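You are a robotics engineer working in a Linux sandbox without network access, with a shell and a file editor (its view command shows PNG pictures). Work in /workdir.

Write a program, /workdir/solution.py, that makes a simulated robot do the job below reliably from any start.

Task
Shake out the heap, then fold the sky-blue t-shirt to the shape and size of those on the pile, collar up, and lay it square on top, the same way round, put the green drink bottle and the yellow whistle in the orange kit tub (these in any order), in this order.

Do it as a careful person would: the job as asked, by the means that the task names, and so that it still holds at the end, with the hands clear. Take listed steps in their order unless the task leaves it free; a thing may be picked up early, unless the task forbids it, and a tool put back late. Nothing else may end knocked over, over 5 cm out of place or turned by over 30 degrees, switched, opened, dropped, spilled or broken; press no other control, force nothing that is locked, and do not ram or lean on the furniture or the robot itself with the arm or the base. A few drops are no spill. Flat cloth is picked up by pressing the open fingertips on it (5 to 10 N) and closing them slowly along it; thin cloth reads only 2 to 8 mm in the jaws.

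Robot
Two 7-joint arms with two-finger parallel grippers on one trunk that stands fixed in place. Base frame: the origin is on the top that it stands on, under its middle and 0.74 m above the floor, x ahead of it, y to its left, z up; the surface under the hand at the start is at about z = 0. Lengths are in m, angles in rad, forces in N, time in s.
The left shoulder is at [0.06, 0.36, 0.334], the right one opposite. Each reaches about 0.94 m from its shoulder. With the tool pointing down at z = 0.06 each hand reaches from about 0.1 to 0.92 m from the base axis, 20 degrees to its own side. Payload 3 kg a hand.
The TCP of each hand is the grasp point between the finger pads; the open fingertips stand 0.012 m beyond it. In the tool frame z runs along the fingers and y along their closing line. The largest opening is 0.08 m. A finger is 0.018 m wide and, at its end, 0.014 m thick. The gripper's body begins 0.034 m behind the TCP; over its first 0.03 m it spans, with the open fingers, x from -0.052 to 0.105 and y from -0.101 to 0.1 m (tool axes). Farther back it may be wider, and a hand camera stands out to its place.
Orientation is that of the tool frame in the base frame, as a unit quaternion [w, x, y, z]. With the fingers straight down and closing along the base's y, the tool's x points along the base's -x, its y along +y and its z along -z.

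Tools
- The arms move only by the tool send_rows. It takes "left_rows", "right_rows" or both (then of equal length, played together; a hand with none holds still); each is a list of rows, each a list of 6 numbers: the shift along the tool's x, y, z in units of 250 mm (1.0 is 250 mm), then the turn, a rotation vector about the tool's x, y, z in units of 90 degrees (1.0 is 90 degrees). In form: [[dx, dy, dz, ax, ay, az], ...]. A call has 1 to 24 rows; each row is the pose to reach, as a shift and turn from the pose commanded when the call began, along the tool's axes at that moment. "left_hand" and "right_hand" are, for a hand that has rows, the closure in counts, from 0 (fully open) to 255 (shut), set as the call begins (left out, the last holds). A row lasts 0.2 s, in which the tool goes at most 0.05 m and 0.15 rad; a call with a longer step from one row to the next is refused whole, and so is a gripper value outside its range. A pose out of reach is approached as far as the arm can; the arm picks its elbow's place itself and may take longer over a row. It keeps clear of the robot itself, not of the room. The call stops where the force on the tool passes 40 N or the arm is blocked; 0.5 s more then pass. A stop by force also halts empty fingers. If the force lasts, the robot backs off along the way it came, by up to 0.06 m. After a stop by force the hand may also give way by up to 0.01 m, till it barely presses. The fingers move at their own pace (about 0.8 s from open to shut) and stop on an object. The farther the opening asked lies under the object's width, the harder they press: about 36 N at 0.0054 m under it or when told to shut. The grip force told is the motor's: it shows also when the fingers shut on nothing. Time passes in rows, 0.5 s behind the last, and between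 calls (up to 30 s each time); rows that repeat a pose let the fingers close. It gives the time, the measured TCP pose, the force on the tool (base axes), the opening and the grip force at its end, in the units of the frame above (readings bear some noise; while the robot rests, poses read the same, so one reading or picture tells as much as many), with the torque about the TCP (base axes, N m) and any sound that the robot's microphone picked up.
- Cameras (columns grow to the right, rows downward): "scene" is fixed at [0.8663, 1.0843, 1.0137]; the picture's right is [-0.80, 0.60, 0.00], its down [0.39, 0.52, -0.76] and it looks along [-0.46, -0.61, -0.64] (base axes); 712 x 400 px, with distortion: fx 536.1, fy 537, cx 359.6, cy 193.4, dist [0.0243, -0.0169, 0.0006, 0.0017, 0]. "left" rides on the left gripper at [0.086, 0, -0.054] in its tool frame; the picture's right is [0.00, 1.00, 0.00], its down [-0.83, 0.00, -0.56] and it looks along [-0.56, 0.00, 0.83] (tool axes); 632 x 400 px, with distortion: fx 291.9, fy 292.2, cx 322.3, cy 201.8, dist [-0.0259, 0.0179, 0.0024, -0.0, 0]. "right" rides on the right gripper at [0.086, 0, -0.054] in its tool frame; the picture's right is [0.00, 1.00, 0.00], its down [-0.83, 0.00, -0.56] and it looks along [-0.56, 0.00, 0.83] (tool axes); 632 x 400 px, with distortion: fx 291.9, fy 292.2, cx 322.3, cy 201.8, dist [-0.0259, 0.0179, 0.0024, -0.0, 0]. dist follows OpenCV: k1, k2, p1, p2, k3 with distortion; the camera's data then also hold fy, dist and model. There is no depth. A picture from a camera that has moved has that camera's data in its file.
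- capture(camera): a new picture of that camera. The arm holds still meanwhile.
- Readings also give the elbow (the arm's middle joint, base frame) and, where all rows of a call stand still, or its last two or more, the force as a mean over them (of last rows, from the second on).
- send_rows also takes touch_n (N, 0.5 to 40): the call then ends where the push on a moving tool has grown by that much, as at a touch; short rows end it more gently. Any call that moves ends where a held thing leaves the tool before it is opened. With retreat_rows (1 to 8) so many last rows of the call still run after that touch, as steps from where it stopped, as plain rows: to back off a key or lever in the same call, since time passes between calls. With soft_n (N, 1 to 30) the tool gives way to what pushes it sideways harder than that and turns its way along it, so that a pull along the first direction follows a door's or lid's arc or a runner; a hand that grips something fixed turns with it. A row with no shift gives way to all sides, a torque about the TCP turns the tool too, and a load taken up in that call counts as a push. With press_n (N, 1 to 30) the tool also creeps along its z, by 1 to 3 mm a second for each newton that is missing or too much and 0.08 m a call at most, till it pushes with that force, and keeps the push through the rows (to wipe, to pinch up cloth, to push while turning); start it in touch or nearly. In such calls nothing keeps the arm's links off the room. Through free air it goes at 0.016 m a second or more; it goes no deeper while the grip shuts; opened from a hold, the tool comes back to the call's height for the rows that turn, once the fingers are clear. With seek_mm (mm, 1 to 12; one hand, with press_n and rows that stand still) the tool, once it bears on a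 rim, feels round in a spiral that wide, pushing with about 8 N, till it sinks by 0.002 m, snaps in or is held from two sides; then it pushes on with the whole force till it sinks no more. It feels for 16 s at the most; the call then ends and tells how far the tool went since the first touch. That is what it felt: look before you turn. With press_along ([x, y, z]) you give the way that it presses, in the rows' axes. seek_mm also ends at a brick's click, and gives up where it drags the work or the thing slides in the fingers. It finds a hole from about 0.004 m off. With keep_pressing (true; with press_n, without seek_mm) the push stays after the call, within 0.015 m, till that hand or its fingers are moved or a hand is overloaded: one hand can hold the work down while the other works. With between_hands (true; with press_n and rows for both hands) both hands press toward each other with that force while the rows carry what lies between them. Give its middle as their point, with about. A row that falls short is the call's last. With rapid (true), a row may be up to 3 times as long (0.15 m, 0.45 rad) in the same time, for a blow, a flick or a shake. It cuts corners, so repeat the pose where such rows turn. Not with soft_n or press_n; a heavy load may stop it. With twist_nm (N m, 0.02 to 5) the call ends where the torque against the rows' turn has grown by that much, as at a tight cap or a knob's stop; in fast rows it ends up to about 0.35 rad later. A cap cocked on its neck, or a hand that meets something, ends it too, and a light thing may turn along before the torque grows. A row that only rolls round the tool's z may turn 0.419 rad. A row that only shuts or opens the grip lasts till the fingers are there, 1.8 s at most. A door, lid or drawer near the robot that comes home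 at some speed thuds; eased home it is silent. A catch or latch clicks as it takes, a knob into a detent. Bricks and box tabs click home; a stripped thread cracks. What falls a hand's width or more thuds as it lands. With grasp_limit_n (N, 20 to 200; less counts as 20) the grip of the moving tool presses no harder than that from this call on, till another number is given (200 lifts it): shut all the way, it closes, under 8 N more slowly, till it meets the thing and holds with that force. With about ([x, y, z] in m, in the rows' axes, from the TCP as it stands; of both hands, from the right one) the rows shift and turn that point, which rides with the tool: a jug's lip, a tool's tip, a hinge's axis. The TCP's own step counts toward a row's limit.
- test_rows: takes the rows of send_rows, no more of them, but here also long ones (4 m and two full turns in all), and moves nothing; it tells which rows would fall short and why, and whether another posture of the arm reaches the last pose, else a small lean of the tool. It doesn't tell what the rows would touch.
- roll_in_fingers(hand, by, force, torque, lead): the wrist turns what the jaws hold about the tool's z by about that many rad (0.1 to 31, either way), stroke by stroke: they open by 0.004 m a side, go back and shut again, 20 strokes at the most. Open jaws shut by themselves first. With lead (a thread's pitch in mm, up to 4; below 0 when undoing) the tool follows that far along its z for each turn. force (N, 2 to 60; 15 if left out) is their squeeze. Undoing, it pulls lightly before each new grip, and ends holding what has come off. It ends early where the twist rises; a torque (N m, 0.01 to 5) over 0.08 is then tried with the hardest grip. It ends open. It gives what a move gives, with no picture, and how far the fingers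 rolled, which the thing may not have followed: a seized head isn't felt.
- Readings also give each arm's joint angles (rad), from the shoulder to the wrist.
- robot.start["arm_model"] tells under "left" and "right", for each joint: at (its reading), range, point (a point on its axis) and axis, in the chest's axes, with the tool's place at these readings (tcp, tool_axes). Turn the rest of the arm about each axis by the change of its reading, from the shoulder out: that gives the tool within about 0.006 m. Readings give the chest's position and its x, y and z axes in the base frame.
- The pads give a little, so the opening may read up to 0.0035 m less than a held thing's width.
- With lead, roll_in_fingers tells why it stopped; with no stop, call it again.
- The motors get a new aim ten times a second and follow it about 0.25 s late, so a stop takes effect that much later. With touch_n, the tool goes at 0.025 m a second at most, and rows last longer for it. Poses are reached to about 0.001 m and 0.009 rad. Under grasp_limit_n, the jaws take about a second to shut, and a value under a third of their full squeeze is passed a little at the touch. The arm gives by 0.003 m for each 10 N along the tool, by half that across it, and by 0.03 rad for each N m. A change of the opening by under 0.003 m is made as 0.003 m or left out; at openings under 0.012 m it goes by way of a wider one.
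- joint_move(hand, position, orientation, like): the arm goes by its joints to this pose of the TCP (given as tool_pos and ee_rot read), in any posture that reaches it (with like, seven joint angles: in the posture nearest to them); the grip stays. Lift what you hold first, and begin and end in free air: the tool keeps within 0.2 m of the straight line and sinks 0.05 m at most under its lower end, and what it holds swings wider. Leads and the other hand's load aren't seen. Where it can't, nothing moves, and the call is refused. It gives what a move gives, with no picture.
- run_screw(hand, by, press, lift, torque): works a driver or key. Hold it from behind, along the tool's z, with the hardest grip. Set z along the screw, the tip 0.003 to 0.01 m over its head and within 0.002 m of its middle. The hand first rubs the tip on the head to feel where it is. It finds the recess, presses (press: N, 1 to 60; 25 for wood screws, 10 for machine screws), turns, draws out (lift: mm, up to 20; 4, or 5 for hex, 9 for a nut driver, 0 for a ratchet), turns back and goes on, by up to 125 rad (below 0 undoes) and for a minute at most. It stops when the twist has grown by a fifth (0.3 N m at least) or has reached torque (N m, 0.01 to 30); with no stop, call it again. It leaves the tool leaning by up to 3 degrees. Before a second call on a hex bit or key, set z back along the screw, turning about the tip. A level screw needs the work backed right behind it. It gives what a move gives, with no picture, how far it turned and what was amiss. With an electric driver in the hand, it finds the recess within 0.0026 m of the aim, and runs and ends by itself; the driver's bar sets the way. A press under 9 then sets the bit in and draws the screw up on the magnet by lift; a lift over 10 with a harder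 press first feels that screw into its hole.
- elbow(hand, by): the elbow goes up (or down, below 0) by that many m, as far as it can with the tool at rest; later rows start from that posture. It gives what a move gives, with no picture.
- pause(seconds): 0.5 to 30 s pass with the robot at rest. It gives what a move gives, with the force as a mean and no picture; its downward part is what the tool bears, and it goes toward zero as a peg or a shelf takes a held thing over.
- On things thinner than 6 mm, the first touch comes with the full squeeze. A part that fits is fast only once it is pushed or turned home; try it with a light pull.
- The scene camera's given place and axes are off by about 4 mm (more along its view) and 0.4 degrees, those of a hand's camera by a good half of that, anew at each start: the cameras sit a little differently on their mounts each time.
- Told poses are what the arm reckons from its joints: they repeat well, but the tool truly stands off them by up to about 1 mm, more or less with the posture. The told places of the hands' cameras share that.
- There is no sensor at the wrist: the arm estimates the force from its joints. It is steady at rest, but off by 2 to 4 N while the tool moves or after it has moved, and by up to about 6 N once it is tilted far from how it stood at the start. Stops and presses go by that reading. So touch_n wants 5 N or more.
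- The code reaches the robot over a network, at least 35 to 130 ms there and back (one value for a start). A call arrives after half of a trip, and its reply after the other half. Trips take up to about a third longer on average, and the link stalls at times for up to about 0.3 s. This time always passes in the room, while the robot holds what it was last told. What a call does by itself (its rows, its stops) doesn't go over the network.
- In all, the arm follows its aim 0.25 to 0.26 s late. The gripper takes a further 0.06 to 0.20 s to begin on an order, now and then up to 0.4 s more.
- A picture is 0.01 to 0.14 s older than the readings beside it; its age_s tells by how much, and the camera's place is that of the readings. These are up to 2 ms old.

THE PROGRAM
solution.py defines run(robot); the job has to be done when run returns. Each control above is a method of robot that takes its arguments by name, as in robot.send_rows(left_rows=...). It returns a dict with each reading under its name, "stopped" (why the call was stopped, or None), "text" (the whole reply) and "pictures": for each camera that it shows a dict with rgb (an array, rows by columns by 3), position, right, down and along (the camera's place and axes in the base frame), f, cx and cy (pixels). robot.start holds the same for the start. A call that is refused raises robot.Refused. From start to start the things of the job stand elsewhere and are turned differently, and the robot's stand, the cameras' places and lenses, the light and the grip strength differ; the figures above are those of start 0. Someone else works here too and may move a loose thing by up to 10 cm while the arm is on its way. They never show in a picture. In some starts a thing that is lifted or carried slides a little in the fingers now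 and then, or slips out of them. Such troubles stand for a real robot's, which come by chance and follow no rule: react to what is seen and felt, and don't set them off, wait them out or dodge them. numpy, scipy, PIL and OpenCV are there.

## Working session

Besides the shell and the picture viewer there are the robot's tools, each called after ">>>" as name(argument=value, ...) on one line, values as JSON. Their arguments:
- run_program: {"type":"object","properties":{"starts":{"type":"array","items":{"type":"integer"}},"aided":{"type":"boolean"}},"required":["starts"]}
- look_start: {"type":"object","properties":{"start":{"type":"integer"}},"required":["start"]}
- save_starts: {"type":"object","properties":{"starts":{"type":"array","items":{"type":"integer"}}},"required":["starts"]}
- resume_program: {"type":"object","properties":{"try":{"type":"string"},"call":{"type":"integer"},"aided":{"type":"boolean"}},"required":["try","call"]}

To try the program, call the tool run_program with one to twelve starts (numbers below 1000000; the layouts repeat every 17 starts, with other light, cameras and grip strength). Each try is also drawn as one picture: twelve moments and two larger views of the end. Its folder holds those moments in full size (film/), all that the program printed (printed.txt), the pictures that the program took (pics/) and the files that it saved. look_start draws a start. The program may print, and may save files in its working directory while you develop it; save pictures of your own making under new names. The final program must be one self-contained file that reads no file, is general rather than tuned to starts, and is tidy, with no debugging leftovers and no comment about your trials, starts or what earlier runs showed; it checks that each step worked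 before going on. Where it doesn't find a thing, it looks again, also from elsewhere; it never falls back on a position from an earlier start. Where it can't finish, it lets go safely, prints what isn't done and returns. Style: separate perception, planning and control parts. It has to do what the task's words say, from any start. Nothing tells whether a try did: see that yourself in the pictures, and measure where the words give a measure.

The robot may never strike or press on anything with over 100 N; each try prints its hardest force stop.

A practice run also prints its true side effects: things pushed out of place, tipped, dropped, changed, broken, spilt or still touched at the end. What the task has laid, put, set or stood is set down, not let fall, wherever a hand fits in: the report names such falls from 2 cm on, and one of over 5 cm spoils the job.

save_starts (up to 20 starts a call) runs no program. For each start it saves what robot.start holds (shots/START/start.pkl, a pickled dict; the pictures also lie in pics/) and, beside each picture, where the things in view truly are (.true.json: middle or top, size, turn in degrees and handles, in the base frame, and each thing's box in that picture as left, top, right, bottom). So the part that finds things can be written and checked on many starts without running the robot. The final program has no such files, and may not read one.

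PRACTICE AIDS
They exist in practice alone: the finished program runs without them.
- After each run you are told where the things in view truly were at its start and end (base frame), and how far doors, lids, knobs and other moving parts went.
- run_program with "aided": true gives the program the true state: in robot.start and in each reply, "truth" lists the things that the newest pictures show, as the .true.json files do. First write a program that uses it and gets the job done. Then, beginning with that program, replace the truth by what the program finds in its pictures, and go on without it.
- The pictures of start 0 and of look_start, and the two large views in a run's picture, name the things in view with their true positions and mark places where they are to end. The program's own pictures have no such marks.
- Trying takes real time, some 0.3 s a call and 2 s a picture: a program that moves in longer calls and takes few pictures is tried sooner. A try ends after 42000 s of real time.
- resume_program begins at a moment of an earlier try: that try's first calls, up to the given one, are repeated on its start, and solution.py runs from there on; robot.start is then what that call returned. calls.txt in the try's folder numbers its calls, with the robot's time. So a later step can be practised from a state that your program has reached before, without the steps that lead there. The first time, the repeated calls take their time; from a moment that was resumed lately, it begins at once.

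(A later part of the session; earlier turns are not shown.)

```bash
cd /workdir; grep -v "stops so far" runs/010_start14/log.txt | grep -v "^         h0" | sed -n '/^\[7[89]\]/,/^\[92\]/p' | cut -c1-230; echo; grep -v "^      \['stops so far" runs/010_start3/log.txt | sed -n '/^\[5[2]\]/,/^\[62\]/p' | grep -v "^         h0"| cut -c1-230; grep -h "STOP.*limit" runs/010_start3/log.txt | head -1
```

```text
[78] look/travel t=139.6 real=2589 L=[0.363 0.128 0.532] F=[1 0 0] g=0.0801 R=[ 0.37  -0.459  0.328] F=[ 2 -3  1] g=0.0796
[79] capture left shirt/look/picture
  >> find_hem None
  >> farthest_corners [(array([0.294, 0.224]), array([ 0.812, -0.584])), (array([ 0.302, -0.184]), array([0.416, 0.909]))]
  >> plan_first_site (Frame(origin=array([ 0.46, -0.09]), angle=np.float64(1.5707963267948966)), 1)
[80] pinch/hover/travel t=142.3 real=2601 L=[0.323 0.207 0.126] F=[ 1 -1  1] g=0.0499 R=[ 0.313 -0.155  0.129] F=[ 2 -2  1] g=0.0497
[81] _shake_out/_hang_and_lay/g/pinch t=144.0 real=2630 L=[0.325 0.207 0.014] F=[ 1 -1  3] g=0.0502 R=[ 0.313 -0.156  0.016] F=[ 0 -1  1] g=0.0497 STOP=stopped in row 5 (left hand): the force on the tool passed its limit at 71 N (
  >> pinch False
[82] _hang_and_lay/set_down/let_go/squeeze t=144.9 real=2658 L=[0.325 0.207 0.015] F=[ 1 -1  3] g=0.04 R=[ 0.313 -0.156  0.016] F=[ 0 -1  2] g=0.0396
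[83] _shake_out/_hang_and_lay/set_down/let_go t=146.0 real=2687 L=[0.324 0.207 0.063] F=[ 2 -2  0] g=0.04 R=[ 0.312 -0.156  0.066] F=[ 0 -2  3] g=0.0396
[84] look/travel t=148.7 real=2696 L=[0.418 0.029 0.534] F=[0 0 0] g=0.0801 R=[ 0.37  -0.459  0.33 ] F=[0 1 3] g=0.0796
[85] capture left shirt/look/picture
  >> find_hem None
  >> farthest_corners [(array([0.305, 0.233]), array([ 0.431, -0.902])), (array([ 0.304, -0.185]), array([0.177, 0.984]))]
  >> plan_first_site (Frame(origin=array([ 0.46, -0.09]), angle=np.float64(1.5707963267948966)), 1)
[86] pinch/hover/travel t=151.8 real=2711 L=[0.317 0.206 0.13 ] F=[1 0 0] g=0.0499 R=[ 0.31  -0.155  0.13 ] F=[0 0 2] g=0.0497
[87] _shake_out/_hang_and_lay/g/pinch t=153.6 real=2732 L=[0.319 0.207 0.012] F=[2 0 5] g=0.0499 R=[ 0.309 -0.155  0.013] F=[1 0 4] g=0.0495
[88] _shake_out/_hang_and_lay/g/pinch t=154.6 real=2745 L=[0.318 0.207 0.012] F=[2 2 4] g=0.0497 R=[ 0.31  -0.155  0.012] F=[ 0 -3  9] g=0.0495
[89] _shake_out/_hang_and_lay/g/pinch t=155.3 real=2758 L=[0.319 0.207 0.012] F=[ 2  2 14] g=0.0497 R=[ 0.31  -0.155  0.012] F=[ 0 -1  7] g=0.0495
[90] _hang_and_lay/g/pinch/squeeze t=156.4 real=2790 L=[0.318 0.207 0.012] F=[ 2 -1  1] g=0.0068 R=[ 0.31  -0.154  0.013] F=[ 0 -1  2] g=0.0042 STOP=stopped in row 1 (left hand): the force on the tool passed its limit at 93 N (the
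  >> pinch True
[91] spread/_shake_out/_hang_and_lay t=159.8 real=2921 L=[ 0.638 -0.035  0.401] F=[ 1  0 -1] g=0.0066 R=[ 0.278 -0.036  0.4  ] F=[ 2 -2  1] g=0.0042
[92] spread/_shake_out/_hang_and_lay t=162.6 real=3013 L=[ 0.694 -0.036  0.401] F=[-1 -1  1] g=0.0066 R=[ 0.225 -0.036  0.4  ] F=[ 2 -2  2] g=0.0042

[52] pinch/hover/travel t=94.1 real=1739 L=[0.365 0.208 0.129] F=[ 0 -1  0] g=0.0422 R=[0.624 0.099 0.127] F=[ 0 -1  0] g=0.0422
[53] fold/_turn_over/g/pinch t=96.9 real=1786 L=[0.363 0.208 0.014] F=[-1  0  3] g=0.0422 R=[0.625 0.1   0.017] F=[-1  0  2] g=0.0422 STOP=stopped in row 5 (left hand): the force on the tool passed its limit at 58 N (the readings 
  >> pinch False
[54] fold/_turn_over/let_go/squeeze t=98.3 real=1828 L=[0.364 0.207 0.015] F=[-1  0  4] g=0.0389 R=[0.624 0.1   0.017] F=[-2  0  2] g=0.0389
[55] fold/_turn_over/let_go t=99.2 real=1850 L=[0.364 0.208 0.064] F=[0 0 0] g=0.0389 R=[0.624 0.099 0.067] F=[ 0 -1  0] g=0.0389
[56] pinch/hover/travel t=102.5 real=1861 L=[0.364 0.208 0.13 ] F=[-1  0  0] g=0.0422 R=[0.625 0.098 0.13 ] F=[-1  0 -1] g=0.0422
[57] fold/_turn_over/g/pinch t=105.0 real=1886 L=[0.365 0.208 0.015] F=[0 0 4] g=0.0422 R=[0.626 0.098 0.016] F=[ 0 -2  8] g=0.0422
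[58] fold/_turn_over/g/pinch t=105.6 real=1907 L=[0.365 0.208 0.015] F=[-1  1  3] g=0.0422 R=[0.626 0.098 0.017] F=[-1 -1  2] g=0.0422 STOP=stopped in row 1 (left hand): the force on the tool passed its limit at 59 N (the readings
[59] fold/_turn_over/g/pinch t=106.2 real=1927 L=[0.365 0.208 0.015] F=[-1  1  4] g=0.0418 R=[0.626 0.098 0.017] F=[-1 -1  0] g=0.0422 STOP=stopped in row 1 (left hand): the force on the tool passed its limit at 48 N (the readings
[60] fold/_turn_over/g/pinch t=107.0 real=1949 L=[0.364 0.208 0.015] F=[0 0 7] g=0.0418 R=[0.626 0.099 0.017] F=[-1 -2  3] g=0.0422
[61] _turn_over/g/pinch/squeeze t=108.9 real=2007 L=[0.352 0.191 0.016] F=[0 1 4] g=0.0044 R=[0.613 0.082 0.017] F=[0 0 2] g=0.0048 STOP=stopped in row 5 (left hand): the force on the tool passed its limit at 53 N (the readings ar
  >> pinch True
[62] fold/_turn_over t=111.1 real=2071 L=[0.305 0.122 0.021] F=[-1  2  4] g=0.0044 R=[ 0.495 -0.085  0.022] F=[0 1 4] g=0.0048
[44] fold/_turn_over/g/pinch t=80.6 real=1449 L=[ 0.192 -0.034  0.016] F=[0 0 2] g=0.0422 R=[ 0.391 -0.254  0.015] F=[-2  0  7] g=0.0414 STOP=stopped in row 1 (right hand): the force on the tool passed its limit at 50 N (the readings are from after the stop); the commanded pose is now the measured one
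```

```bash
cd /workdir; grep -l press_n runs/*/solution.py dev/*.py; for r in 002 003 004 005 006 007; do echo $r $(cat runs/${r}_*/log.txt runs/${r}_*/printed.txt 2>/dev/null | grep -c "passed its limit"); done; grep -h "passed its limit" runs/00[2-7]_*/log.txt runs/00[2-7]_*/printed.txt 2>/dev/null | cut -c1-220 | head -20; cat runs/004_start1/solution.py | head -80; grep -n "def pinch" -A25 dev/lib.py
```

```text
runs/004_start101/solution.py
runs/004_start118/solution.py
runs/004_start135/solution.py
runs/004_start152/solution.py
runs/004_start16/solution.py
runs/004_start169/solution.py
runs/004_start186/solution.py
runs/004_start203/solution.py
runs/004_start33/solution.py
runs/004_start50/solution.py
runs/004_start67/solution.py
runs/004_start84/solution.py
dev/main.py
002 0
003 0
004 2
005 18
006 0
007 0
[8] close t=19.8 real=1010 stop=stopped in row 4 (left hand): the force on the tool passed its limit at 49 N (the readings are from after the stop); the commanded pose is now the measured one L=[0.4749, 0.3506, 0.0166] F
      ['stops so far: 1, the hardest at 49 N', 'stopped in row 4 (left hand): the force on the tool passed its limit at 49 N (the readings are from after the stop); the commanded pose is now the measured one']
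[3] close t=5.0 real=116 stop=stopped in row 1 (right hand): the force on the tool passed its limit at 54 N (the readings are from after the stop); the commanded pose is now the measured one L=[0.3861, 0.3602, 0.5351] F=
      ['stops so far: 1, the hardest at 54 N', 'stopped in row 1 (right hand): the force on the tool passed its limit at 54 N (the readings are from after the stop); the commanded pose is now the measured one']
[7] down t=18.1 real=356 stop=stopped in row 16 (left hand): the force on the tool passed its limit at 104 N (the readings are from after the stop); the commanded pose is now the measured one L=[0.3557, -0.4843, 0.0445] 
      ['left hand out of reach, approached as far as the arm can: row 16 (row 16: joint 2 at its end (1 is at the shoulder); short by 0.012 m and 0.0 rad)', 'stops so far: 2, the hardest at 104 N', 'stopped in row 16 (le
[8] close t=19.0 real=421 stop=stopped in row 2 (left hand): the force on the tool passed its limit at 40 N (the readings are from after the stop); the commanded pose is now the measured one L=[0.3552, -0.4858, 0.0465] F
      ['stops so far: 3, the hardest at 104 N', 'stopped in row 2 (left hand): the force on the tool passed its limit at 40 N (the readings are from after the stop); the commanded pose is now the measured one']
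[10] lay1 t=26.1 real=546 stop=stopped in row 10 (left hand): the force on the tool passed its limit at 78 N (the readings are from after the stop); the commanded pose is now the measured one L=[0.4042, 0.1687, 0.0675] F
      ['stops so far: 4, the hardest at 104 N', 'stopped in row 10 (left hand): the force on the tool passed its limit at 78 N (the readings are from after the stop); the commanded pose is now the measured one']
[3] close t=6.2 real=165 stop=stopped in row 3 (right hand): the force on the tool passed its limit at 61 N (the readings are from after the stop); the commanded pose is now the measured one L=[0.3855, 0.3602, 0.5351] F=
      ['stops so far: 1, the hardest at 61 N', 'stopped in row 3 (right hand): the force on the tool passed its limit at 61 N (the readings are from after the stop); the commanded pose is now the measured one']
[2] down t=5.0 real=99 stop=stopped in row 11 (left hand): the force on the tool passed its limit at 49 N (the readings are from after the stop); the commanded pose is now the measured one L=[0.3987, 0.695, 0.0146] F=[0.
      ['stops so far: 1, the hardest at 49 N', 'stopped in row 11 (left hand): the force on the tool passed its limit at 49 N (the readings are from after the stop); the commanded pose is now the measured one']
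[5] lay1 t=13.0 real=649 stop=stopped in row 9 (left hand): the force on the tool passed its limit at 104 N (the readings are from after the stop); the commanded pose is now the measured one L=[0.4193, 0.1766, 0.0812] F=
      ['stops so far: 1, the hardest at 104 N', 'stopped in row 9 (left hand): the force on the tool passed its limit at 104 N (the readings are from after the stop); the commanded pose is now the measured one']
[5] lay1 t=12.6 real=646 stop=stopped in row 9 (left hand): the force on the tool passed its limit at 128 N (the readings are from after the stop); the commanded pose is now the measured one L=[0.4323, 0.2258, 0.0958] F=
      ['stops so far: 1, the hardest at 128 N', 'stopped in row 9 (left hand): the force on the tool passed its limit at 128 N (the readings are from after the stop); the commanded pose is now the measured one']
[5] close t=8.0 real=355 stop=stopped in row 1 (left hand): the force on the tool passed its limit at 42 N (the readings are from after the stop); the commanded pose is now the measured one L=[0.446, 0.0401, 0.0125] F=[-
      ['stops so far: 1, the hardest at 42 N', 'stopped in row 1 (left hand): the force on the tool passed its limit at 42 N (the readings are from after the stop); the commanded pose is now the measured one']cat: runs/004_start1/solution.py: No such file or directory
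```

```bash
cd /workdir; cat runs/004_start16/solution.py; for k in 16 33 50 67 84 101 118 135 152 169 186 203; do echo "-- $k"; grep -hE "^\[[0-9]+\] (down|press|close|lift)" runs/004_start$k/log.txt runs/004_start$k/printed.txt 2>/dev/null | cut -c1-260 | head -4; done
```

```text
import sys; sys.path.insert(0,'/workdir/dev')
from lib import *
def run(robot):
    b=Bot(robot); k=(start_no()-16)//17
    gap,mode,radial,kind={0:(.05,'press',0,'two'),1:(.03,'press',0,'two'),2:(.08,'press',0,'two'),3:(.05,'pos',0,'two'),
        4:(.05,'press',1,'two'),5:(.03,'pos',1,'two'),6:(.05,'limit',0,'two'),7:(.02,'pos',0,'two'),
        8:(.05,'press',0,'left'),9:(.05,'press',0,'right'),10:(.04,'pos',0,'left'),11:(.04,'pos',0,'right')}[k]
    print(gap,mode,radial,kind)
    sh=b.shirt(); c=A(sh['centre']); P={'left':A(sh['own_corners'][2]),'right':A(sh['own_corners'][3])}
    P['left']+=A([-0.012,-0.004,0]); P['right']+=A([-0.005,-0.012,0])
    hands=['left','right'] if kind=='two' else [kind]
    yaw={h:np.arctan2(*(c-P[h])[1::-1]) for h in P}
    if radial: yaw['left']+=np.pi/2; yaw['right']-=np.pi/2
    G={h:(A([P[h][0],P[h][1],0.17]),down(yaw[h])) for h in hands}
    if kind=='left': G['right']=(A([0.3,-0.4,0.35]),down(0))
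    if kind=='right': G['left']=(A([0.3,0.4,0.35]),down(0))
    if radial:
        G['left']=(A([0.4,0.2,0.3]),down(yaw['left']))
    b.go(**G,rapid=True,lg=gap,rg=gap)
    def pinch(hs):
        at=lambda z:{h:(A([P[h][0],P[h][1],z]),down(yaw[h])) for h in hs}
        b.go(**at(0.025),tag='down')
        for h in hs: b.cap(h)
        b.go(**at(0.012),tag='touch',step=0.007)
        z={h+'_rows':[[0]*6]*4 for h in hs}; cl={h+'_hand':255 for h in hs}
        if mode=='press':
            b.note(robot.send_rows(**z,press_n=7),'press')
            b.note(robot.send_rows(**z,**cl,press_n=7),'close')
        elif mode=='limit':
            b.note(robot.send_rows(**z,**cl,press_n=7,grasp_limit_n=60),'close')
        else:
            b.note(robot.send_rows(**z,**cl),'close')
        for h in hs: b.cap(h)
    if radial:
        pinch(['right'])
        b.go(right=([0.56,-0.2,0.10],down(np.pi/2)))
        P['left']=A(b.shirt()['own_corners'][2])+A([-0.012,-0.004,0])
        b.go(left=([P['left'][0],P['left'][1],0.15],down(yaw['left'])))
        pinch(['left'])
    else: pinch(hands)
    if kind=='two':
        b.go(left=([0.42,0.10,0.5],down(-np.pi/2)),right=([0.42,-0.20,0.5],down(np.pi/2)),tag='lift')
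        b.cap('scene')
        for d in np.arange(0.38,0.7,0.03):
            b.go(left=([0.42,-0.05+d/2,0.5],down(-np.pi/2)),right=([0.42,-0.05-d/2,0.5],down(np.pi/2)),tag='d=%.2f'%d)
            if b.last['right_force'][1]-b.last['left_force'][1]>10 or min(b.last['left_finger_gap'],b.last['right_finger_gap'])<0.0005: break
        b.cap('scene'); b.cap('left')
        def both(x,z): return ([x,-0.05+d/2-0.005,z],down(-np.pi/2)),([x,-0.05-d/2+0.005,z],down(np.pi/2))
        w=[both(0.62,0.5),both(0.6,0.4),both(0.25,0.06),both(0.2,0.025)]
        b.go(left=[x[0] for x in w],right=[x[1] for x in w],tag='lay')
        b.note(robot.send_rows(left_rows=[[0]*6]*3,right_rows=[[0]*6]*3,left_hand=100,right_hand=100),'open')
        b.go(left=[([0.2,0.25,0.2],None),([0.3,0.45,0.4],down(-0.5))],right=[([0.2,-0.3,0.2],None),eye([0.42,-0.05,0.6])],rapid=True)
        b.cap('right'); b.cap('scene')
    else:
        h=kind; o='left' if h=='right' else 'right'; sg=1 if o=='left' else -1
        b.go(**{h:([0.40,-0.05,0.72],None),o:([0.40,0.45*sg,0.42],down(-sg*np.pi/2,0.9))},tag='lift')
        b.cap(o); b.cap('scene')
        b.one(h,[([0.40,-0.05,0.62],None),([0.40,-0.05,0.72],None)]*3,rapid=True,tag='shake')
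        b.cap(o); b.cap('scene')
        b.one(h,[([0.62,-0.05,0.6],None),([0.2,-0.05,0.04],None)],tag='lay')
        b.grip(h,0.06,3)
        b.go(**{h:[([0.2,-0.05,0.2],None),eye([0.42,-0.05,0.6])]},rapid=True)
        b.cap(h)
-- 16
[2] down t=5.1 real=102 stop=None L=[0.4467, 0.0395, 0.0244] F=[0.5, 2.5, -1.9] g=0.05 R=[0.5564, -0.1435, 0.025] F=[0.4, -1.1, 1.5] g=0.05
[4] press t=7.5 real=304 stop=None L=[0.4462, 0.0395, 0.0141] F=[-0.5, 2.0, 7.0] g=0.0499 R=[0.5579, -0.1424, 0.0146] F=[-2.3, -1.3, 7.7] g=0.0497
[5] close t=13.7 real=957 stop=None L=[0.4466, 0.0396, 0.0142] F=[0.1, 4.1, 6.8] g=0.0046 R=[0.5583, -0.1423, 0.0147] F=[1.5, -0.6, 6.8] g=0.0035
[6] lift t=16.9 real=1223 stop=None L=[0.4201, 0.0997, 0.4969] F=[0.8, 3.1, 0.1] g=0.0044 R=[0.4224, -0.1988, 0.4975] F=[-0.1, -0.7, -0.4] g=0.0034
-- 33
[2] down t=3.5 real=44 stop=None L=[0.4463, 0.0406, 0.025] F=[-0.6, 0.4, -1.1] g=0.0299 R=[0.5572, -0.1424, 0.0252] F=[1.0, 1.1, 2.1] g=0.0299
[4] press t=5.9 real=215 stop=None L=[0.4463, 0.0402, 0.0145] F=[-0.6, 1.0, 5.5] g=0.0299 R=[0.5575, -0.1426, 0.0147] F=[2.4, 0.7, 6.7] g=0.0299
[5] close t=12.1 real=730 stop=None L=[0.446, 0.0396, 0.0145] F=[0.2, 1.9, 6.9] g=0.0046 R=[0.5579, -0.142, 0.0148] F=[2.6, 2.1, 7.2] g=0.0035
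[6] lift t=15.2 real=980 stop=None L=[0.4199, 0.0996, 0.4971] F=[-0.9, 0.1, -1.4] g=0.0043 R=[0.4224, -0.2, 0.4989] F=[0.9, -0.9, 0.8] g=0.0032
-- 50
[2] down t=3.5 real=45 stop=None L=[0.4471, 0.0405, 0.0252] F=[-0.4, 0.4, 1.8] g=0.08 R=[0.5574, -0.1425, 0.0244] F=[0.9, -1.1, 1.3] g=0.08
[4] press t=6.2 real=209 stop=None L=[0.4458, 0.0393, 0.0121] F=[-0.8, 0.3, 5.8] g=0.08 R=[0.5576, -0.1425, 0.0147] F=[1.9, -1.1, 7.0] g=0.08
[5] close t=8.0 real=355 stop=stopped in row 1 (left hand): the force on the tool passed its limit at 42 N (the readings are from after the stop); the commanded pose is now the measured one L=[0.446, 0.0401, 0.0125] F=[-0.4, -0.6, 0.0] g=0.0057 R=[0.5576, -0.1
[6] lift t=11.4 real=650 stop=None L=[0.4195, 0.0999, 0.4998] F=[-0.2, 0.2, -0.5] g=0.0055 R=[0.4212, -0.1988, 0.5003] F=[1.5, -1.8, 0.6] g=0.0043
-- 67
[2] down t=4.9 real=97 stop=None L=[0.4453, 0.0411, 0.0251] F=[-0.8, -0.5, -0.7] g=0.05 R=[0.5585, -0.1439, 0.0259] F=[-2.2, 0.9, -1.3] g=0.05
[4] close t=12.4 real=854 stop=None L=[0.4471, 0.0396, 0.0141] F=[-0.2, -0.9, 4.9] g=0.0044 R=[0.5577, -0.1428, 0.0143] F=[-0.4, 0.0, 5.3] g=0.0041
[5] lift t=15.6 real=1144 stop=None L=[0.4214, 0.1002, 0.4979] F=[-0.7, -1.0, 0.7] g=0.0044 R=[0.4195, -0.198, 0.4982] F=[-0.8, -0.6, -0.2] g=0.0037
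-- 84
[2] down t=2.8 real=55 stop=None L=[0.4003, 0.2003, 0.2997] F=[2.5, 0.2, -1.1] g=0.05 R=[0.5576, -0.1423, 0.0253] F=[-1.0, -0.2, 1.3] g=0.05
[4] press t=5.3 real=298 stop=None L=[0.4003, 0.2003, 0.2997] F=[2.5, 0.2, -1.1] g=0.05 R=[0.5573, -0.1431, 0.0171] F=[-0.6, -0.5, 7.9] g=0.0499
[5] close t=7.5 real=516 stop=None L=[0.4003, 0.2003, 0.2997] F=[2.5, 0.2, -1.2] g=0.05 R=[0.5575, -0.1426, 0.0176] F=[-1.2, 1.3, 7.1] g=0.004
[8] down t=12.8 real=987 stop=None L=[0.4344, 0.0046, 0.026] F=[0.3, 0.1, 0.6] g=0.05 R=[0.5584, -0.2002, 0.0963] F=[0.3, 1.0, -0.5] g=0.0032
-- 101
[2] down t=2.7 real=53 stop=None L=[0.3999, 0.2, 0.3] F=[-0.4, 1.3, -0.2] g=0.03 R=[0.5575, -0.1429, 0.0259] F=[-0.6, -1.3, 0.6] g=0.03
[4] close t=10.0 real=789 stop=None L=[0.3998, 0.2, 0.3] F=[-0.4, 1.3, -0.2] g=0.03 R=[0.5583, -0.1405, 0.0172] F=[-3.0, 0.7, 11.4] g=0.0037
[7] down t=15.3 real=1159 stop=None L=[0.4383, 0.0214, 0.0253] F=[-2.0, 1.3, 1.0] g=0.03 R=[0.5587, -0.2014, 0.0952] F=[-3.0, -0.2, -1.5] g=0.0033
[9] close t=18.2 real=1342 stop=None L=[0.4375, 0.0205, 0.0144] F=[-1.4, 1.2, 9.4] g=0.0019 R=[0.5588, -0.2013, 0.0952] F=[-3.1, -0.1, -1.3] g=0.0033
-- 118
[2] down t=3.5 real=41 stop=None L=[0.4459, 0.0406, 0.0249] F=[-1.7, -1.5, -1.5] g=0.05 R=[0.5579, -0.1431, 0.0247] F=[0.1, 1.0, -0.6] g=0.05
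[4] close t=10.8 real=724 stop=None L=[0.4473, 0.0388, 0.0142] F=[-1.4, -1.5, 6.9] g=0.0043 R=[0.5583, -0.1417, 0.0139] F=[0.9, 0.4, 7.0] g=0.0045
[5] lift t=14.1 real=1030 stop=None L=[0.4199, 0.0996, 0.4964] F=[-0.4, -0.4, -2.1] g=0.004 R=[0.4214, -0.1982, 0.4969] F=[0.5, -0.2, -1.8] g=0.0043
-- 135
[2] down t=3.6 real=45 stop=None L=[0.4463, 0.0415, 0.0245] F=[1.5, 0.0, 0.2] g=0.0204 R=[0.5572, -0.1422, 0.025] F=[-0.8, 0.3, 0.3] g=0.0201
[4] close t=10.9 real=631 stop=None L=[0.4464, 0.0387, 0.0151] F=[0.1, 0.7, 7.4] g=0.0048 R=[0.5573, -0.1428, 0.0148] F=[0.3, 1.6, 6.3] g=0.0026
[5] lift t=14.0 real=869 stop=None L=[0.4202, 0.1013, 0.498] F=[1.6, 0.0, 0.3] g=0.0044 R=[0.4228, -0.2005, 0.4978] F=[0.7, -0.3, -2.2] g=0.0024
-- 152
[2] down t=4.8 real=85 stop=None L=[0.4457, 0.0391, 0.0249] F=[1.1, -0.7, 0.6] g=0.05 R=[0.3003, -0.4001, 0.3497] F=[1.6, -0.1, -0.6] g=0.05
[4] press t=7.3 real=264 stop=None L=[0.4469, 0.0395, 0.0137] F=[0.8, 1.3, 7.9] g=0.05 R=[0.3002, -0.4002, 0.3498] F=[1.5, 0.1, -0.8] g=0.05
[5] close t=10.5 real=525 stop=None L=[0.447, 0.0397, 0.0136] F=[1.8, 0.9, 7.6] g=0.0047 R=[0.3002, -0.4001, 0.3498] F=[1.4, 0.1, -0.7] g=0.05
[6] lift t=15.1 real=865 stop=None L=[0.4022, -0.0495, 0.6912] F=[2.1, -0.3, -0.1] g=0.0047 R=[0.4003, -0.4499, 0.4201] F=[3.3, 0.3, -0.4] g=0.05
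-- 169
[2] down t=3.4 real=42 stop=None L=[0.3001, 0.4007, 0.3498] F=[1.6, -0.8, 0.7] g=0.0501 R=[0.5576, -0.1429, 0.0255] F=[-0.3, -0.9, 0.6] g=0.0501
[4] press t=5.9 real=224 stop=None L=[0.3001, 0.4007, 0.3498] F=[1.7, -0.8, 0.8] g=0.0501 R=[0.558, -0.1435, 0.0145] F=[-0.5, -2.4, 6.2] g=0.0498
[5] close t=12.2 real=704 stop=None L=[0.3001, 0.4007, 0.3498] F=[1.5, -0.8, 0.7] g=0.0501 R=[0.5583, -0.1425, 0.0147] F=[1.2, -0.5, 7.2] g=0.0039
[6] lift t=16.4 real=980 stop=None L=[0.3997, 0.4495, 0.4196] F=[0.8, -0.3, -0.6] g=0.0501 R=[0.4012, -0.0458, 0.7171] F=[1.8, -1.4, -0.9] g=0.0036
-- 186
[2] down t=2.9 real=38 stop=None L=[0.4465, 0.0392, 0.025] F=[-0.2, 1.1, 1.3] g=0.0399 R=[0.2997, -0.3996, 0.3497] F=[0.7, 0.4, 1.0] g=0.0399
[4] close t=6.9 real=288 stop=None L=[0.447, 0.0398, 0.0146] F=[0.6, 0.6, 6.5] g=0.0046 R=[0.2997, -0.3995, 0.3497] F=[0.5, 0.5, 1.0] g=0.0399
[5] lift t=11.2 real=590 stop=None L=[0.4059, -0.0481, 0.6903] F=[0.3, 0.7, 0.4] g=0.0046 R=[0.4006, -0.4503, 0.4199] F=[0.8, 0.7, -1.5] g=0.0399
-- 203
[2] down t=3.4 real=40 stop=None L=[0.3002, 0.3997, 0.35] F=[1.5, 1.4, -0.2] g=0.0399 R=[0.5563, -0.1431, 0.0245] F=[-1.0, -0.5, 2.5] g=0.0399
[4] close t=10.8 real=596 stop=None L=[0.3002, 0.3997, 0.35] F=[1.5, 1.5, -0.3] g=0.0399 R=[0.5588, -0.1429, 0.015] F=[0.9, -1.0, 9.0] g=0.0034
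[5] lift t=15.0 real=868 stop=None L=[0.4005, 0.45, 0.4195] F=[1.5, -0.2, 0.6] g=0.0399 R=[0.4027, -0.0446, 0.7175] F=[2.0, -1.3, 0.5] g=0.0034
```

```bash
cd /workdir; for k in 1 2 3 5 6 7 8 10 12 13 14 16; do grep -E "^\[[0-9]+\] .*pinch(/squeeze)? t=" runs/010_start$k/log.txt | sed -E 's/^\[([0-9]+)\] [^ ]*\/(pinch|squeeze) t=[^ ]* real=[^ ]*/\1 \2/; s/STOP=stopped in row ([0-9]+) \((.).*limit at ([0-9]+).*/ **row\1 \2 \3N/; s/([LR])=\[ *([-0-9.]+) +([-0-9.]+) +([-0-9.]+) *\] F=\[ *[-0-9]+ +[-0-9]+ +([-0-9]+)\] g=0\.0?/\1 z\4 F\5 g/g' | sed "s/^/$k: /"; done | awk '{printf "%s | ", $0; if (NR%2==0) print ""}' | head -120
```

```text
1: 26 pinch L z0.016 F17 g498 R z0.015 F7 g501 | 1: 27 pinch L z0.017 F9 g497 R z0.014 F7 g501 | 
1: 28 squeeze L z0.017 F8 g075 R z0.015 F7 g055 | 1: 37 pinch L z0.014 F4 g341 R z0.014 F12 g335 | 
1: 38 pinch L z0.014 F9 g343 R z0.014 F11 g337 | 1: 39 squeeze L z0.015 F4 g049 R z0.015 F7 g032 | 
1: 46 pinch L z0.015 F1 g339 R z0.015 F5 g335  **row5 l 56N | 1: 50 pinch L z0.015 F3 g341 R z0.015 F5 g335  **row5 l 54N | 
2: 25 pinch L z0.017 F8 g497 R z0.014 F8 g499 | 2: 26 squeeze L z0.017 F10 g051 R z0.015 F7 g048 | 
2: 39 pinch L z0.015 F4 g246 R z0.014 F7 g251 | 2: 40 pinch L z0.015 F7 g246 R z0.014 F8 g251 | 
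2: 41 squeeze L z0.015 F6 g031 R z0.015 F6 g026 | 2: 48 pinch L z0.014 F20 g255 R z0.015 F10 g244 | 
2: 49 pinch L z0.015 F4 g253 R z0.015 F8 g244 | 2: 50 pinch L z0.015 F7 g253 R z0.015 F8 g244 | 
2: 51 squeeze L z0.015 F6 g018 R z0.015 F10 g011 | 2: 55 pinch L z0.014 F8 g249 R z0.015 F10 g257 | 
2: 56 squeeze L z0.015 F10 g R z0.015 F10 g | 3: 25 pinch L z0.015 F6 g5 R z0.017 F8 g5 | 
3: 26 squeeze L z0.015 F9 g048 R z0.017 F9 g052 | 3: 35 pinch L z0.015 F5 g418 R z0.015 F9 g418 | 
3: 36 squeeze L z0.015 F8 g033 R z0.015 F9 g044 | 3: 43 pinch L z0.015 F14 g422 R z0.014 F28 g411 | 
3: 44 pinch L z0.016 F2 g422 R z0.015 F7 g414  **row1 r 50N | 3: 45 pinch L z0.015 F6 g422 R z0.015 F4 g385 | 
3: 46 pinch L z0.015 F9 g422 R z0.016 F4 g403 | 3: 47 squeeze L z0.016 F7 g033 R z0.016 F2 g026 | 
3: 53 pinch L z0.014 F3 g422 R z0.017 F2 g422  **row5 l 58N | 3: 57 pinch L z0.015 F4 g422 R z0.016 F8 g422 | 
3: 58 pinch L z0.015 F3 g422 R z0.017 F2 g422  **row1 l 59N | 3: 59 pinch L z0.015 F4 g418 R z0.017 F0 g422  **row1 l 48N | 
3: 60 pinch L z0.015 F7 g418 R z0.017 F3 g422 | 3: 61 squeeze L z0.016 F4 g044 R z0.017 F2 g048  **row5 l 53N | 
3: 67 pinch L z0.018 F3 g422 R z0.017 F7 g418 | 3: 68 pinch L z0.018 F5 g422 R z0.017 F6 g418 | 
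3: 69 squeeze L z0.018 F8 g041 R z0.017 F6 g044 | 3: 75 pinch R z0.02 F12 g5 | 
3: 76 squeeze R z0.02 F12 g078 | 3: 83 pinch R z0.069 F14 g496 | 
3: 84 squeeze R z0.067 F8 g052 | 5: 30 pinch L z0.014 F7 g498 R z0.016 F12 g498 | 
5: 31 squeeze L z0.014 F13 g05 R z0.017 F12 g046 | 5: 61 pinch L z0.015 F6 g34 R z0.015 F4 g337 | 
5: 62 pinch L z0.015 F6 g34 R z0.015 F8 g337 | 5: 63 squeeze L z0.015 F6 g036 R z0.015 F8 g043 | 
5: 72 pinch L z0.016 F9 g498 R z0.016 F9 g498 | 5: 73 squeeze L z0.016 F9 g073 R z0.017 F10 g04 | 
5: 92 pinch L z0.012 F3 g498 R z0.017 F9 g498 | 5: 93 pinch L z0.012 F7 g502 R z0.017 F10 g498 | 
5: 94 squeeze L z0.012 F7 g043 R z0.017 F11 g076 | 5: 115 pinch L z0.015 F6 g498 R z0.014 F8 g495 | 
5: 116 squeeze L z0.015 F8 g073 R z0.014 F8 g046 | 5: 128 pinch L z0.013 F0 g498 R z0.015 F6 g502 | 
5: 129 pinch L z0.012 F3 g498 R z0.015 F8 g502 | 5: 130 pinch L z0.012 F9 g498 R z0.015 F9 g502 | 
5: 131 squeeze L z0.013 F2 g317 R z0.015 F2 g178  **row1 l 49N | 5: 132 squeeze L z0.012 F1 g04 R z0.015 F3 g04 | 
5: 150 pinch L z0.015 F4 g34 R z0.015 F17 g343 | 5: 151 pinch L z0.015 F6 g34 R z0.015 F5 g343 | 
5: 152 squeeze L z0.015 F6 g05 R z0.015 F5 g043 | 5: 168 pinch L z0.016 F9 g502 R z0.018 F13 g502 | 
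5: 169 squeeze L z0.016 F7 g079 R z0.018 F12 g036 | 6: 25 pinch L z0.017 F10 g498 R z0.015 F8 g498 | 
6: 26 squeeze L z0.017 F12 g057 R z0.015 F8 g05 | 6: 35 pinch L z0.015 F2 g34 R z0.016 F2 g34  **row5 r 68N | 
6: 41 pinch L z0.014 F8 g345 R z0.014 F25 g343 | 6: 42 pinch L z0.014 F8 g345 R z0.015 F4 g338 | 
6: 43 pinch L z0.014 F8 g345 R z0.015 F4 g338 | 6: 44 pinch L z0.014 F8 g345 R z0.015 F9 g338 | 
6: 45 squeeze L z0.014 F10 g027 R z0.015 F6 g035 | 6: 59 pinch L z0.014 F18 g345 R z0.015 F16 g333 | 
6: 60 pinch L z0.014 F3 g343 R z0.015 F7 g333 | 6: 61 pinch L z0.014 F8 g343 R z0.015 F10 g335 | 
6: 62 squeeze L z0.015 F7 g025 R z0.015 F13 g035 | 6: 72 pinch L z0.014 F9 g338 R z0.015 F7 g343 | 
6: 73 squeeze L z0.015 F8 g025 R z0.016 F8 g057 | 6: 79 pinch L z0.017 F2 g335 R z0.018 F9 g335 | 
6: 80 pinch L z0.016 F4 g338 R z0.018 F9 g335 | 6: 81 pinch L z0.016 F7 g338 R z0.018 F9 g335 | 
6: 82 squeeze L z0.016 F7 g022 R z0.019 F7 g037 | 6: 88 pinch R z0.019 F15 g4 | 
6: 89 pinch R z0.02 F10 g4 | 6: 90 squeeze R z0.02 F11 g063 | 
6: 97 pinch R z0.067 F2 g4 | 6: 98 pinch R z0.066 F6 g4 | 
6: 99 squeeze R z0.066 F4 g035 | 7: 25 pinch L z0.015 F20 g501 R z0.015 F2 g501 | 
7: 26 pinch L z0.016 F7 g501 R z0.015 F4 g498 | 7: 27 pinch L z0.016 F8 g501 R z0.015 F7 g497 | 
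7: 28 squeeze L z0.016 F8 g064 R z0.015 F7 g052 | 7: 37 pinch L z0.014 F5 g342 R z0.015 F8 g337 | 
7: 38 squeeze L z0.014 F4 g027 R z0.015 F7 g027 | 7: 45 pinch L z0.014 F7 g339 R z0.015 F14 g338 | 
7: 46 squeeze L z0.014 F8 g051 R z0.015 F8 g025 | 7: 55 pinch L z0.014 F4 g341 R z0.015 F5 g343 | 
7: 56 pinch L z0.013 F7 g341 R z0.015 F6 g342 | 7: 57 squeeze L z0.013 F6 g032 R z0.015 F4 g038 | 
7: 66 pinch L z0.019 F13 g499 | 7: 67 squeeze L z0.019 F11 g065 | 
7: 74 pinch L z0.019 F17 g499 R z0.019 F15 g501 | 7: 75 pinch L z0.019 F10 g498 R z0.019 F13 g501 | 
7: 76 squeeze L z0.019 F13 g085 R z0.019 F12 g042 | 7: 90 pinch L z0.017 F8 g501 R z0.015 F6 g498 | 
7: 91 squeeze L z0.017 F8 g066 R z0.015 F4 g052 | 7: 107 pinch L z0.017 F13 g494 R z0.015 F4 g501 | 
7: 108 pinch L z0.017 F11 g494 R z0.015 F6 g501 | 7: 109 squeeze L z0.017 F11 g062 R z0.015 F6 g04 | 
8: 30 pinch L z0.016 F8 g496 R z0.015 F5 g5 | 8: 31 squeeze L z0.017 F10 g054 R z0.015 F5 g048 | 
8: 44 pinch L z0.014 F4 g337 R z0.015 F3 g337 | 8: 45 pinch L z0.014 F6 g337 R z0.015 F2 g338 | 
8: 46 pinch L z0.015 F0 g337 R z0.016 F0 g337  **row1 r 50N | 8: 47 pinch L z0.014 F4 g335 R z0.015 F4 g338 | 
8: 48 squeeze L z0.015 F5 g031 R z0.014 F9 g026 | 8: 55 pinch L z0.015 F1 g34 R z0.015 F1 g343  **row5 r 78N | 
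8: 59 pinch L z0.014 F21 g34 R z0.014 F19 g342 | 8: 60 pinch L z0.015 F1 g34 R z0.015 F4 g342 | 
8: 61 pinch L z0.015 F3 g34 R z0.015 F6 g342 | 8: 62 pinch L z0.015 F9 g34 R z0.015 F6 g342 | 
8: 63 squeeze L z0.015 F10 g036 R z0.015 F7 g044 | 8: 69 pinch L z0.014 F6 g342 R z0.014 F6 g345 | 
8: 70 squeeze L z0.015 F10 g024 R z0.014 F7 g019 | 8: 76 pinch L z0.017 F2 g343 R z0.02 F18 g342 | 
8: 77 pinch L z0.017 F5 g337 R z0.021 F11 g342 | 8: 78 squeeze L z0.017 F6 g044 R z0.021 F10 g041 | 
8: 84 pinch R z0.02 F16 g398 | 8: 85 pinch R z0.02 F12 g399 | 
8: 86 squeeze R z0.021 F11 g063 | 8: 95 pinch R z0.066 F0 g399 | 
8: 96 pinch R z0.064 F1 g399 | 8: 97 pinch R z0.062 F0 g399 | 
8: 98 pinch R z0.06 F0 g399 | 8: 99 squeeze R z0.06 F-1 g | 
10: 30 pinch R z0.018 F5 g502 | 10: 31 squeeze R z0.017 F4 g221  **row1 r 50N | 
10: 32 squeeze R z0.017 F4 g063 | 10: 40 pinch L z0.019 F5 g502 R z0.015 F2 g502  **row5 r 50N | 
10: 46 pinch L z0.018 F6 g498 R z0.015 F2 g502  **row5 l 49N | 10: 52 pinch L z0.018 F4 g495 R z0.015 F0 g502  **row5 l 56N | 
10: 58 pinch L z0.016 F34 g498 R z0.014 F12 g495 | 10: 59 pinch L z0.017 F8 g495 R z0.015 F2 g502  **row1 l 52N | 
10: 60 pinch L z0.018 F6 g495 R z0.014 F8 g498 | 10: 61 squeeze L z0.018 F6 g079 R z0.014 F6 g04 | 
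10: 70 pinch L z0.015 F9 g343 R z0.015 F6 g343 | 10: 71 squeeze L z0.015 F9 g04 R z0.015 F11 g043 | 
10: 101 pinch L z0.015 F10 g498 R z0.016 F7 g495 | 10: 102 squeeze L z0.016 F10 g066 R z0.017 F7 g046 | 
10: 122 pinch L z0.022 F21 g498 R z0.016 F12 g495 | 10: 123 pinch L z0.022 F16 g498 R z0.016 F9 g498 | 
10: 124 pinch L z0.023 F11 g498 R z0.016 F9 g498 | 10: 125 squeeze L z0.021 F8 g073 R z0.017 F8 g05 | 
12: 25 pinch L z0.017 F12 g501 R z0.014 F5 g498 | 12: 26 squeeze L z0.017 F10 g048 R z0.014 F8 g051 | 
12: 35 pinch L z0.015 F10 g339 R z0.014 F36 g348 | 12: 36 pinch L z0.015 F2 g339 R z0.014 F7 g342  **row1 r 52N | 
12: 37 pinch L z0.015 F5 g339 R z0.015 F4 g339 | 12: 38 pinch L z0.015 F9 g339 R z0.015 F8 g342 | 
12: 39 squeeze L z0.015 F7 g051 R z0.015 F6 g027 | 12: 53 pinch L z0.015 F8 g345 R z0.014 F8 g336 | 
12: 54 squeeze L z0.015 F8 g027 R z0.014 F10 g045 | 12: 67 pinch L z0.015 F8 g339 R z0.015 F7 g339 | 
12: 68 squeeze L z0.015 F8 g051 R z0.015 F6 g03 | 12: 85 pinch L z0.018 F5 g339 R z0.018 F4 g342 | 
12: 86 pinch L z0.017 F6 g342 R z0.018 F6 g342 | 12: 87 squeeze L z0.018 F7 g057 R z0.019 F6 g039 | 
12: 93 pinch R z0.02 F12 g399 | 12: 94 squeeze R z0.02 F10 g066 | 
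12: 102 pinch R z0.068 F2 g399 | 12: 103 pinch R z0.067 F4 g402 | 
12: 104 pinch R z0.067 F5 g402 | 12: 105 squeeze R z0.067 F5 g048 | 
13: 30 pinch L z0.017 F4 g498 R z0.015 F5 g498 | 13: 31 pinch L z0.016 F8 g498 R z0.015 F7 g498 | 
13: 32 squeeze L z0.016 F8 g06 R z0.015 F6 g048 | 13: 44 pinch L z0.016 F3 g5 R z0.019 F5 g5  **row5 r 50N | 
13: 50 pinch L z0.015 F17 g5 R z0.018 F17 g496 | 13: 51 pinch L z0.016 F9 g498 R z0.018 F12 g498 | 
13: 52 squeeze L z0.016 F9 g066 R z0.019 F11 g092 | 13: 63 pinch L z0.014 F11 g495 R z0.016 F9 g502 | 
13: 64 squeeze L z0.015 F12 g066 R z0.015 F10 g083 | 13: 79 pinch L z0.014 F8 g495 R z0.015 F6 g5 | 
13: 80 squeeze L z0.015 F8 g051 R z0.016 F6 g087 | 13: 98 pinch L z0.012 F2 g498 R z0.018 F13 g5 | 
13: 99 pinch L z0.012 F8 g498 R z0.018 F11 g5 | 13: 100 squeeze L z0.012 F6 g032 R z0.018 F9 g049 | 
13: 111 pinch L z0.013 F0 g5 R z0.016 F6 g496 | 13: 112 pinch L z0.012 F5 g5 R z0.016 F8 g498 | 
13: 113 squeeze L z0.012 F4 g031 R z0.016 F8 g071 | 14: 30 pinch L z0.017 F10 g495 R z0.015 F12 g497 | 
14: 31 squeeze L z0.017 F10 g064 R z0.015 F12 g053 | 14: 40 pinch L z0.015 F9 g499 | 
14: 41 squeeze L z0.015 F7 g037 | 14: 50 pinch L z0.015 F8 g497 | 
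14: 51 squeeze L z0.016 F9 g064 | 14: 65 pinch R z0.014 F10 g497 | 
14: 66 squeeze R z0.014 F9 g048 | 14: 73 pinch R z0.015 F10 g497 | 
14: 74 squeeze R z0.015 F8 g066 | 14: 81 pinch L z0.014 F3 g502 R z0.016 F1 g497  **row5 l 71N | 
14: 87 pinch L z0.012 F5 g499 R z0.013 F4 g495 | 14: 88 pinch L z0.012 F4 g497 R z0.012 F9 g495 | 
14: 89 pinch L z0.012 F14 g497 R z0.012 F7 g495 | 14: 90 squeeze L z0.012 F1 g068 R z0.013 F2 g042  **row1 l 93N | 
14: 99 pinch L z0.014 F3 g495 R z0.014 F5 g502 | 14: 100 pinch L z0.014 F5 g495 R z0.014 F6 g502 | 
14: 101 squeeze L z0.014 F5 g062 R z0.014 F9 g04 | 16: 25 pinch L z0.015 F8 g499 R z0.016 F13 g494 | 
16: 26 squeeze L z0.015 F7 g048 R z0.016 F11 g062 | 16: 35 pinch L z0.015 F12 g277 R z0.015 F8 g28 | 
16: 36 squeeze L z0.015 F12 g028 R z0.015 F8 g046 | 16: 43 pinch L z0.019 F1 g278 R z0.015 F4 g275  **row5 r 55N | 
16: 49 pinch L z0.015 F6 g286 R z0.015 F13 g274 | 16: 50 squeeze L z0.015 F7 g038 R z0.015 F3 g032  **row5 l 56N | 
16: 57 pinch L z0.015 F11 g28 R z0.016 F7 g278 | 16: 58 squeeze L z0.015 F12 g026 R z0.016 F7 g026 | 
16: 64 pinch L z0.015 F5 g28 R z0.015 F8 g277 | 16: 65 squeeze L z0.015 F8 g034 R z0.016 F2 g048  **row5 l 48N | 
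16: 71 pinch L z0.018 F5 g28 R z0.017 F5 g266 | 16: 72 squeeze L z0.018 F5 g028 R z0.018 F5 g022 | 
16: 83 pinch R z0.02 F9 g4 | 16: 84 squeeze R z0.02 F12 g07 | 
16: 91 pinch R z0.067 F2 g4 | 16: 92 pinch R z0.065 F1 g4 | 
16: 93 pinch R z0.063 F2 g4 | 16: 94 pinch R z0.061 F2 g4 | 
16: 95 squeeze R z0.061 F1 g035 | 
```

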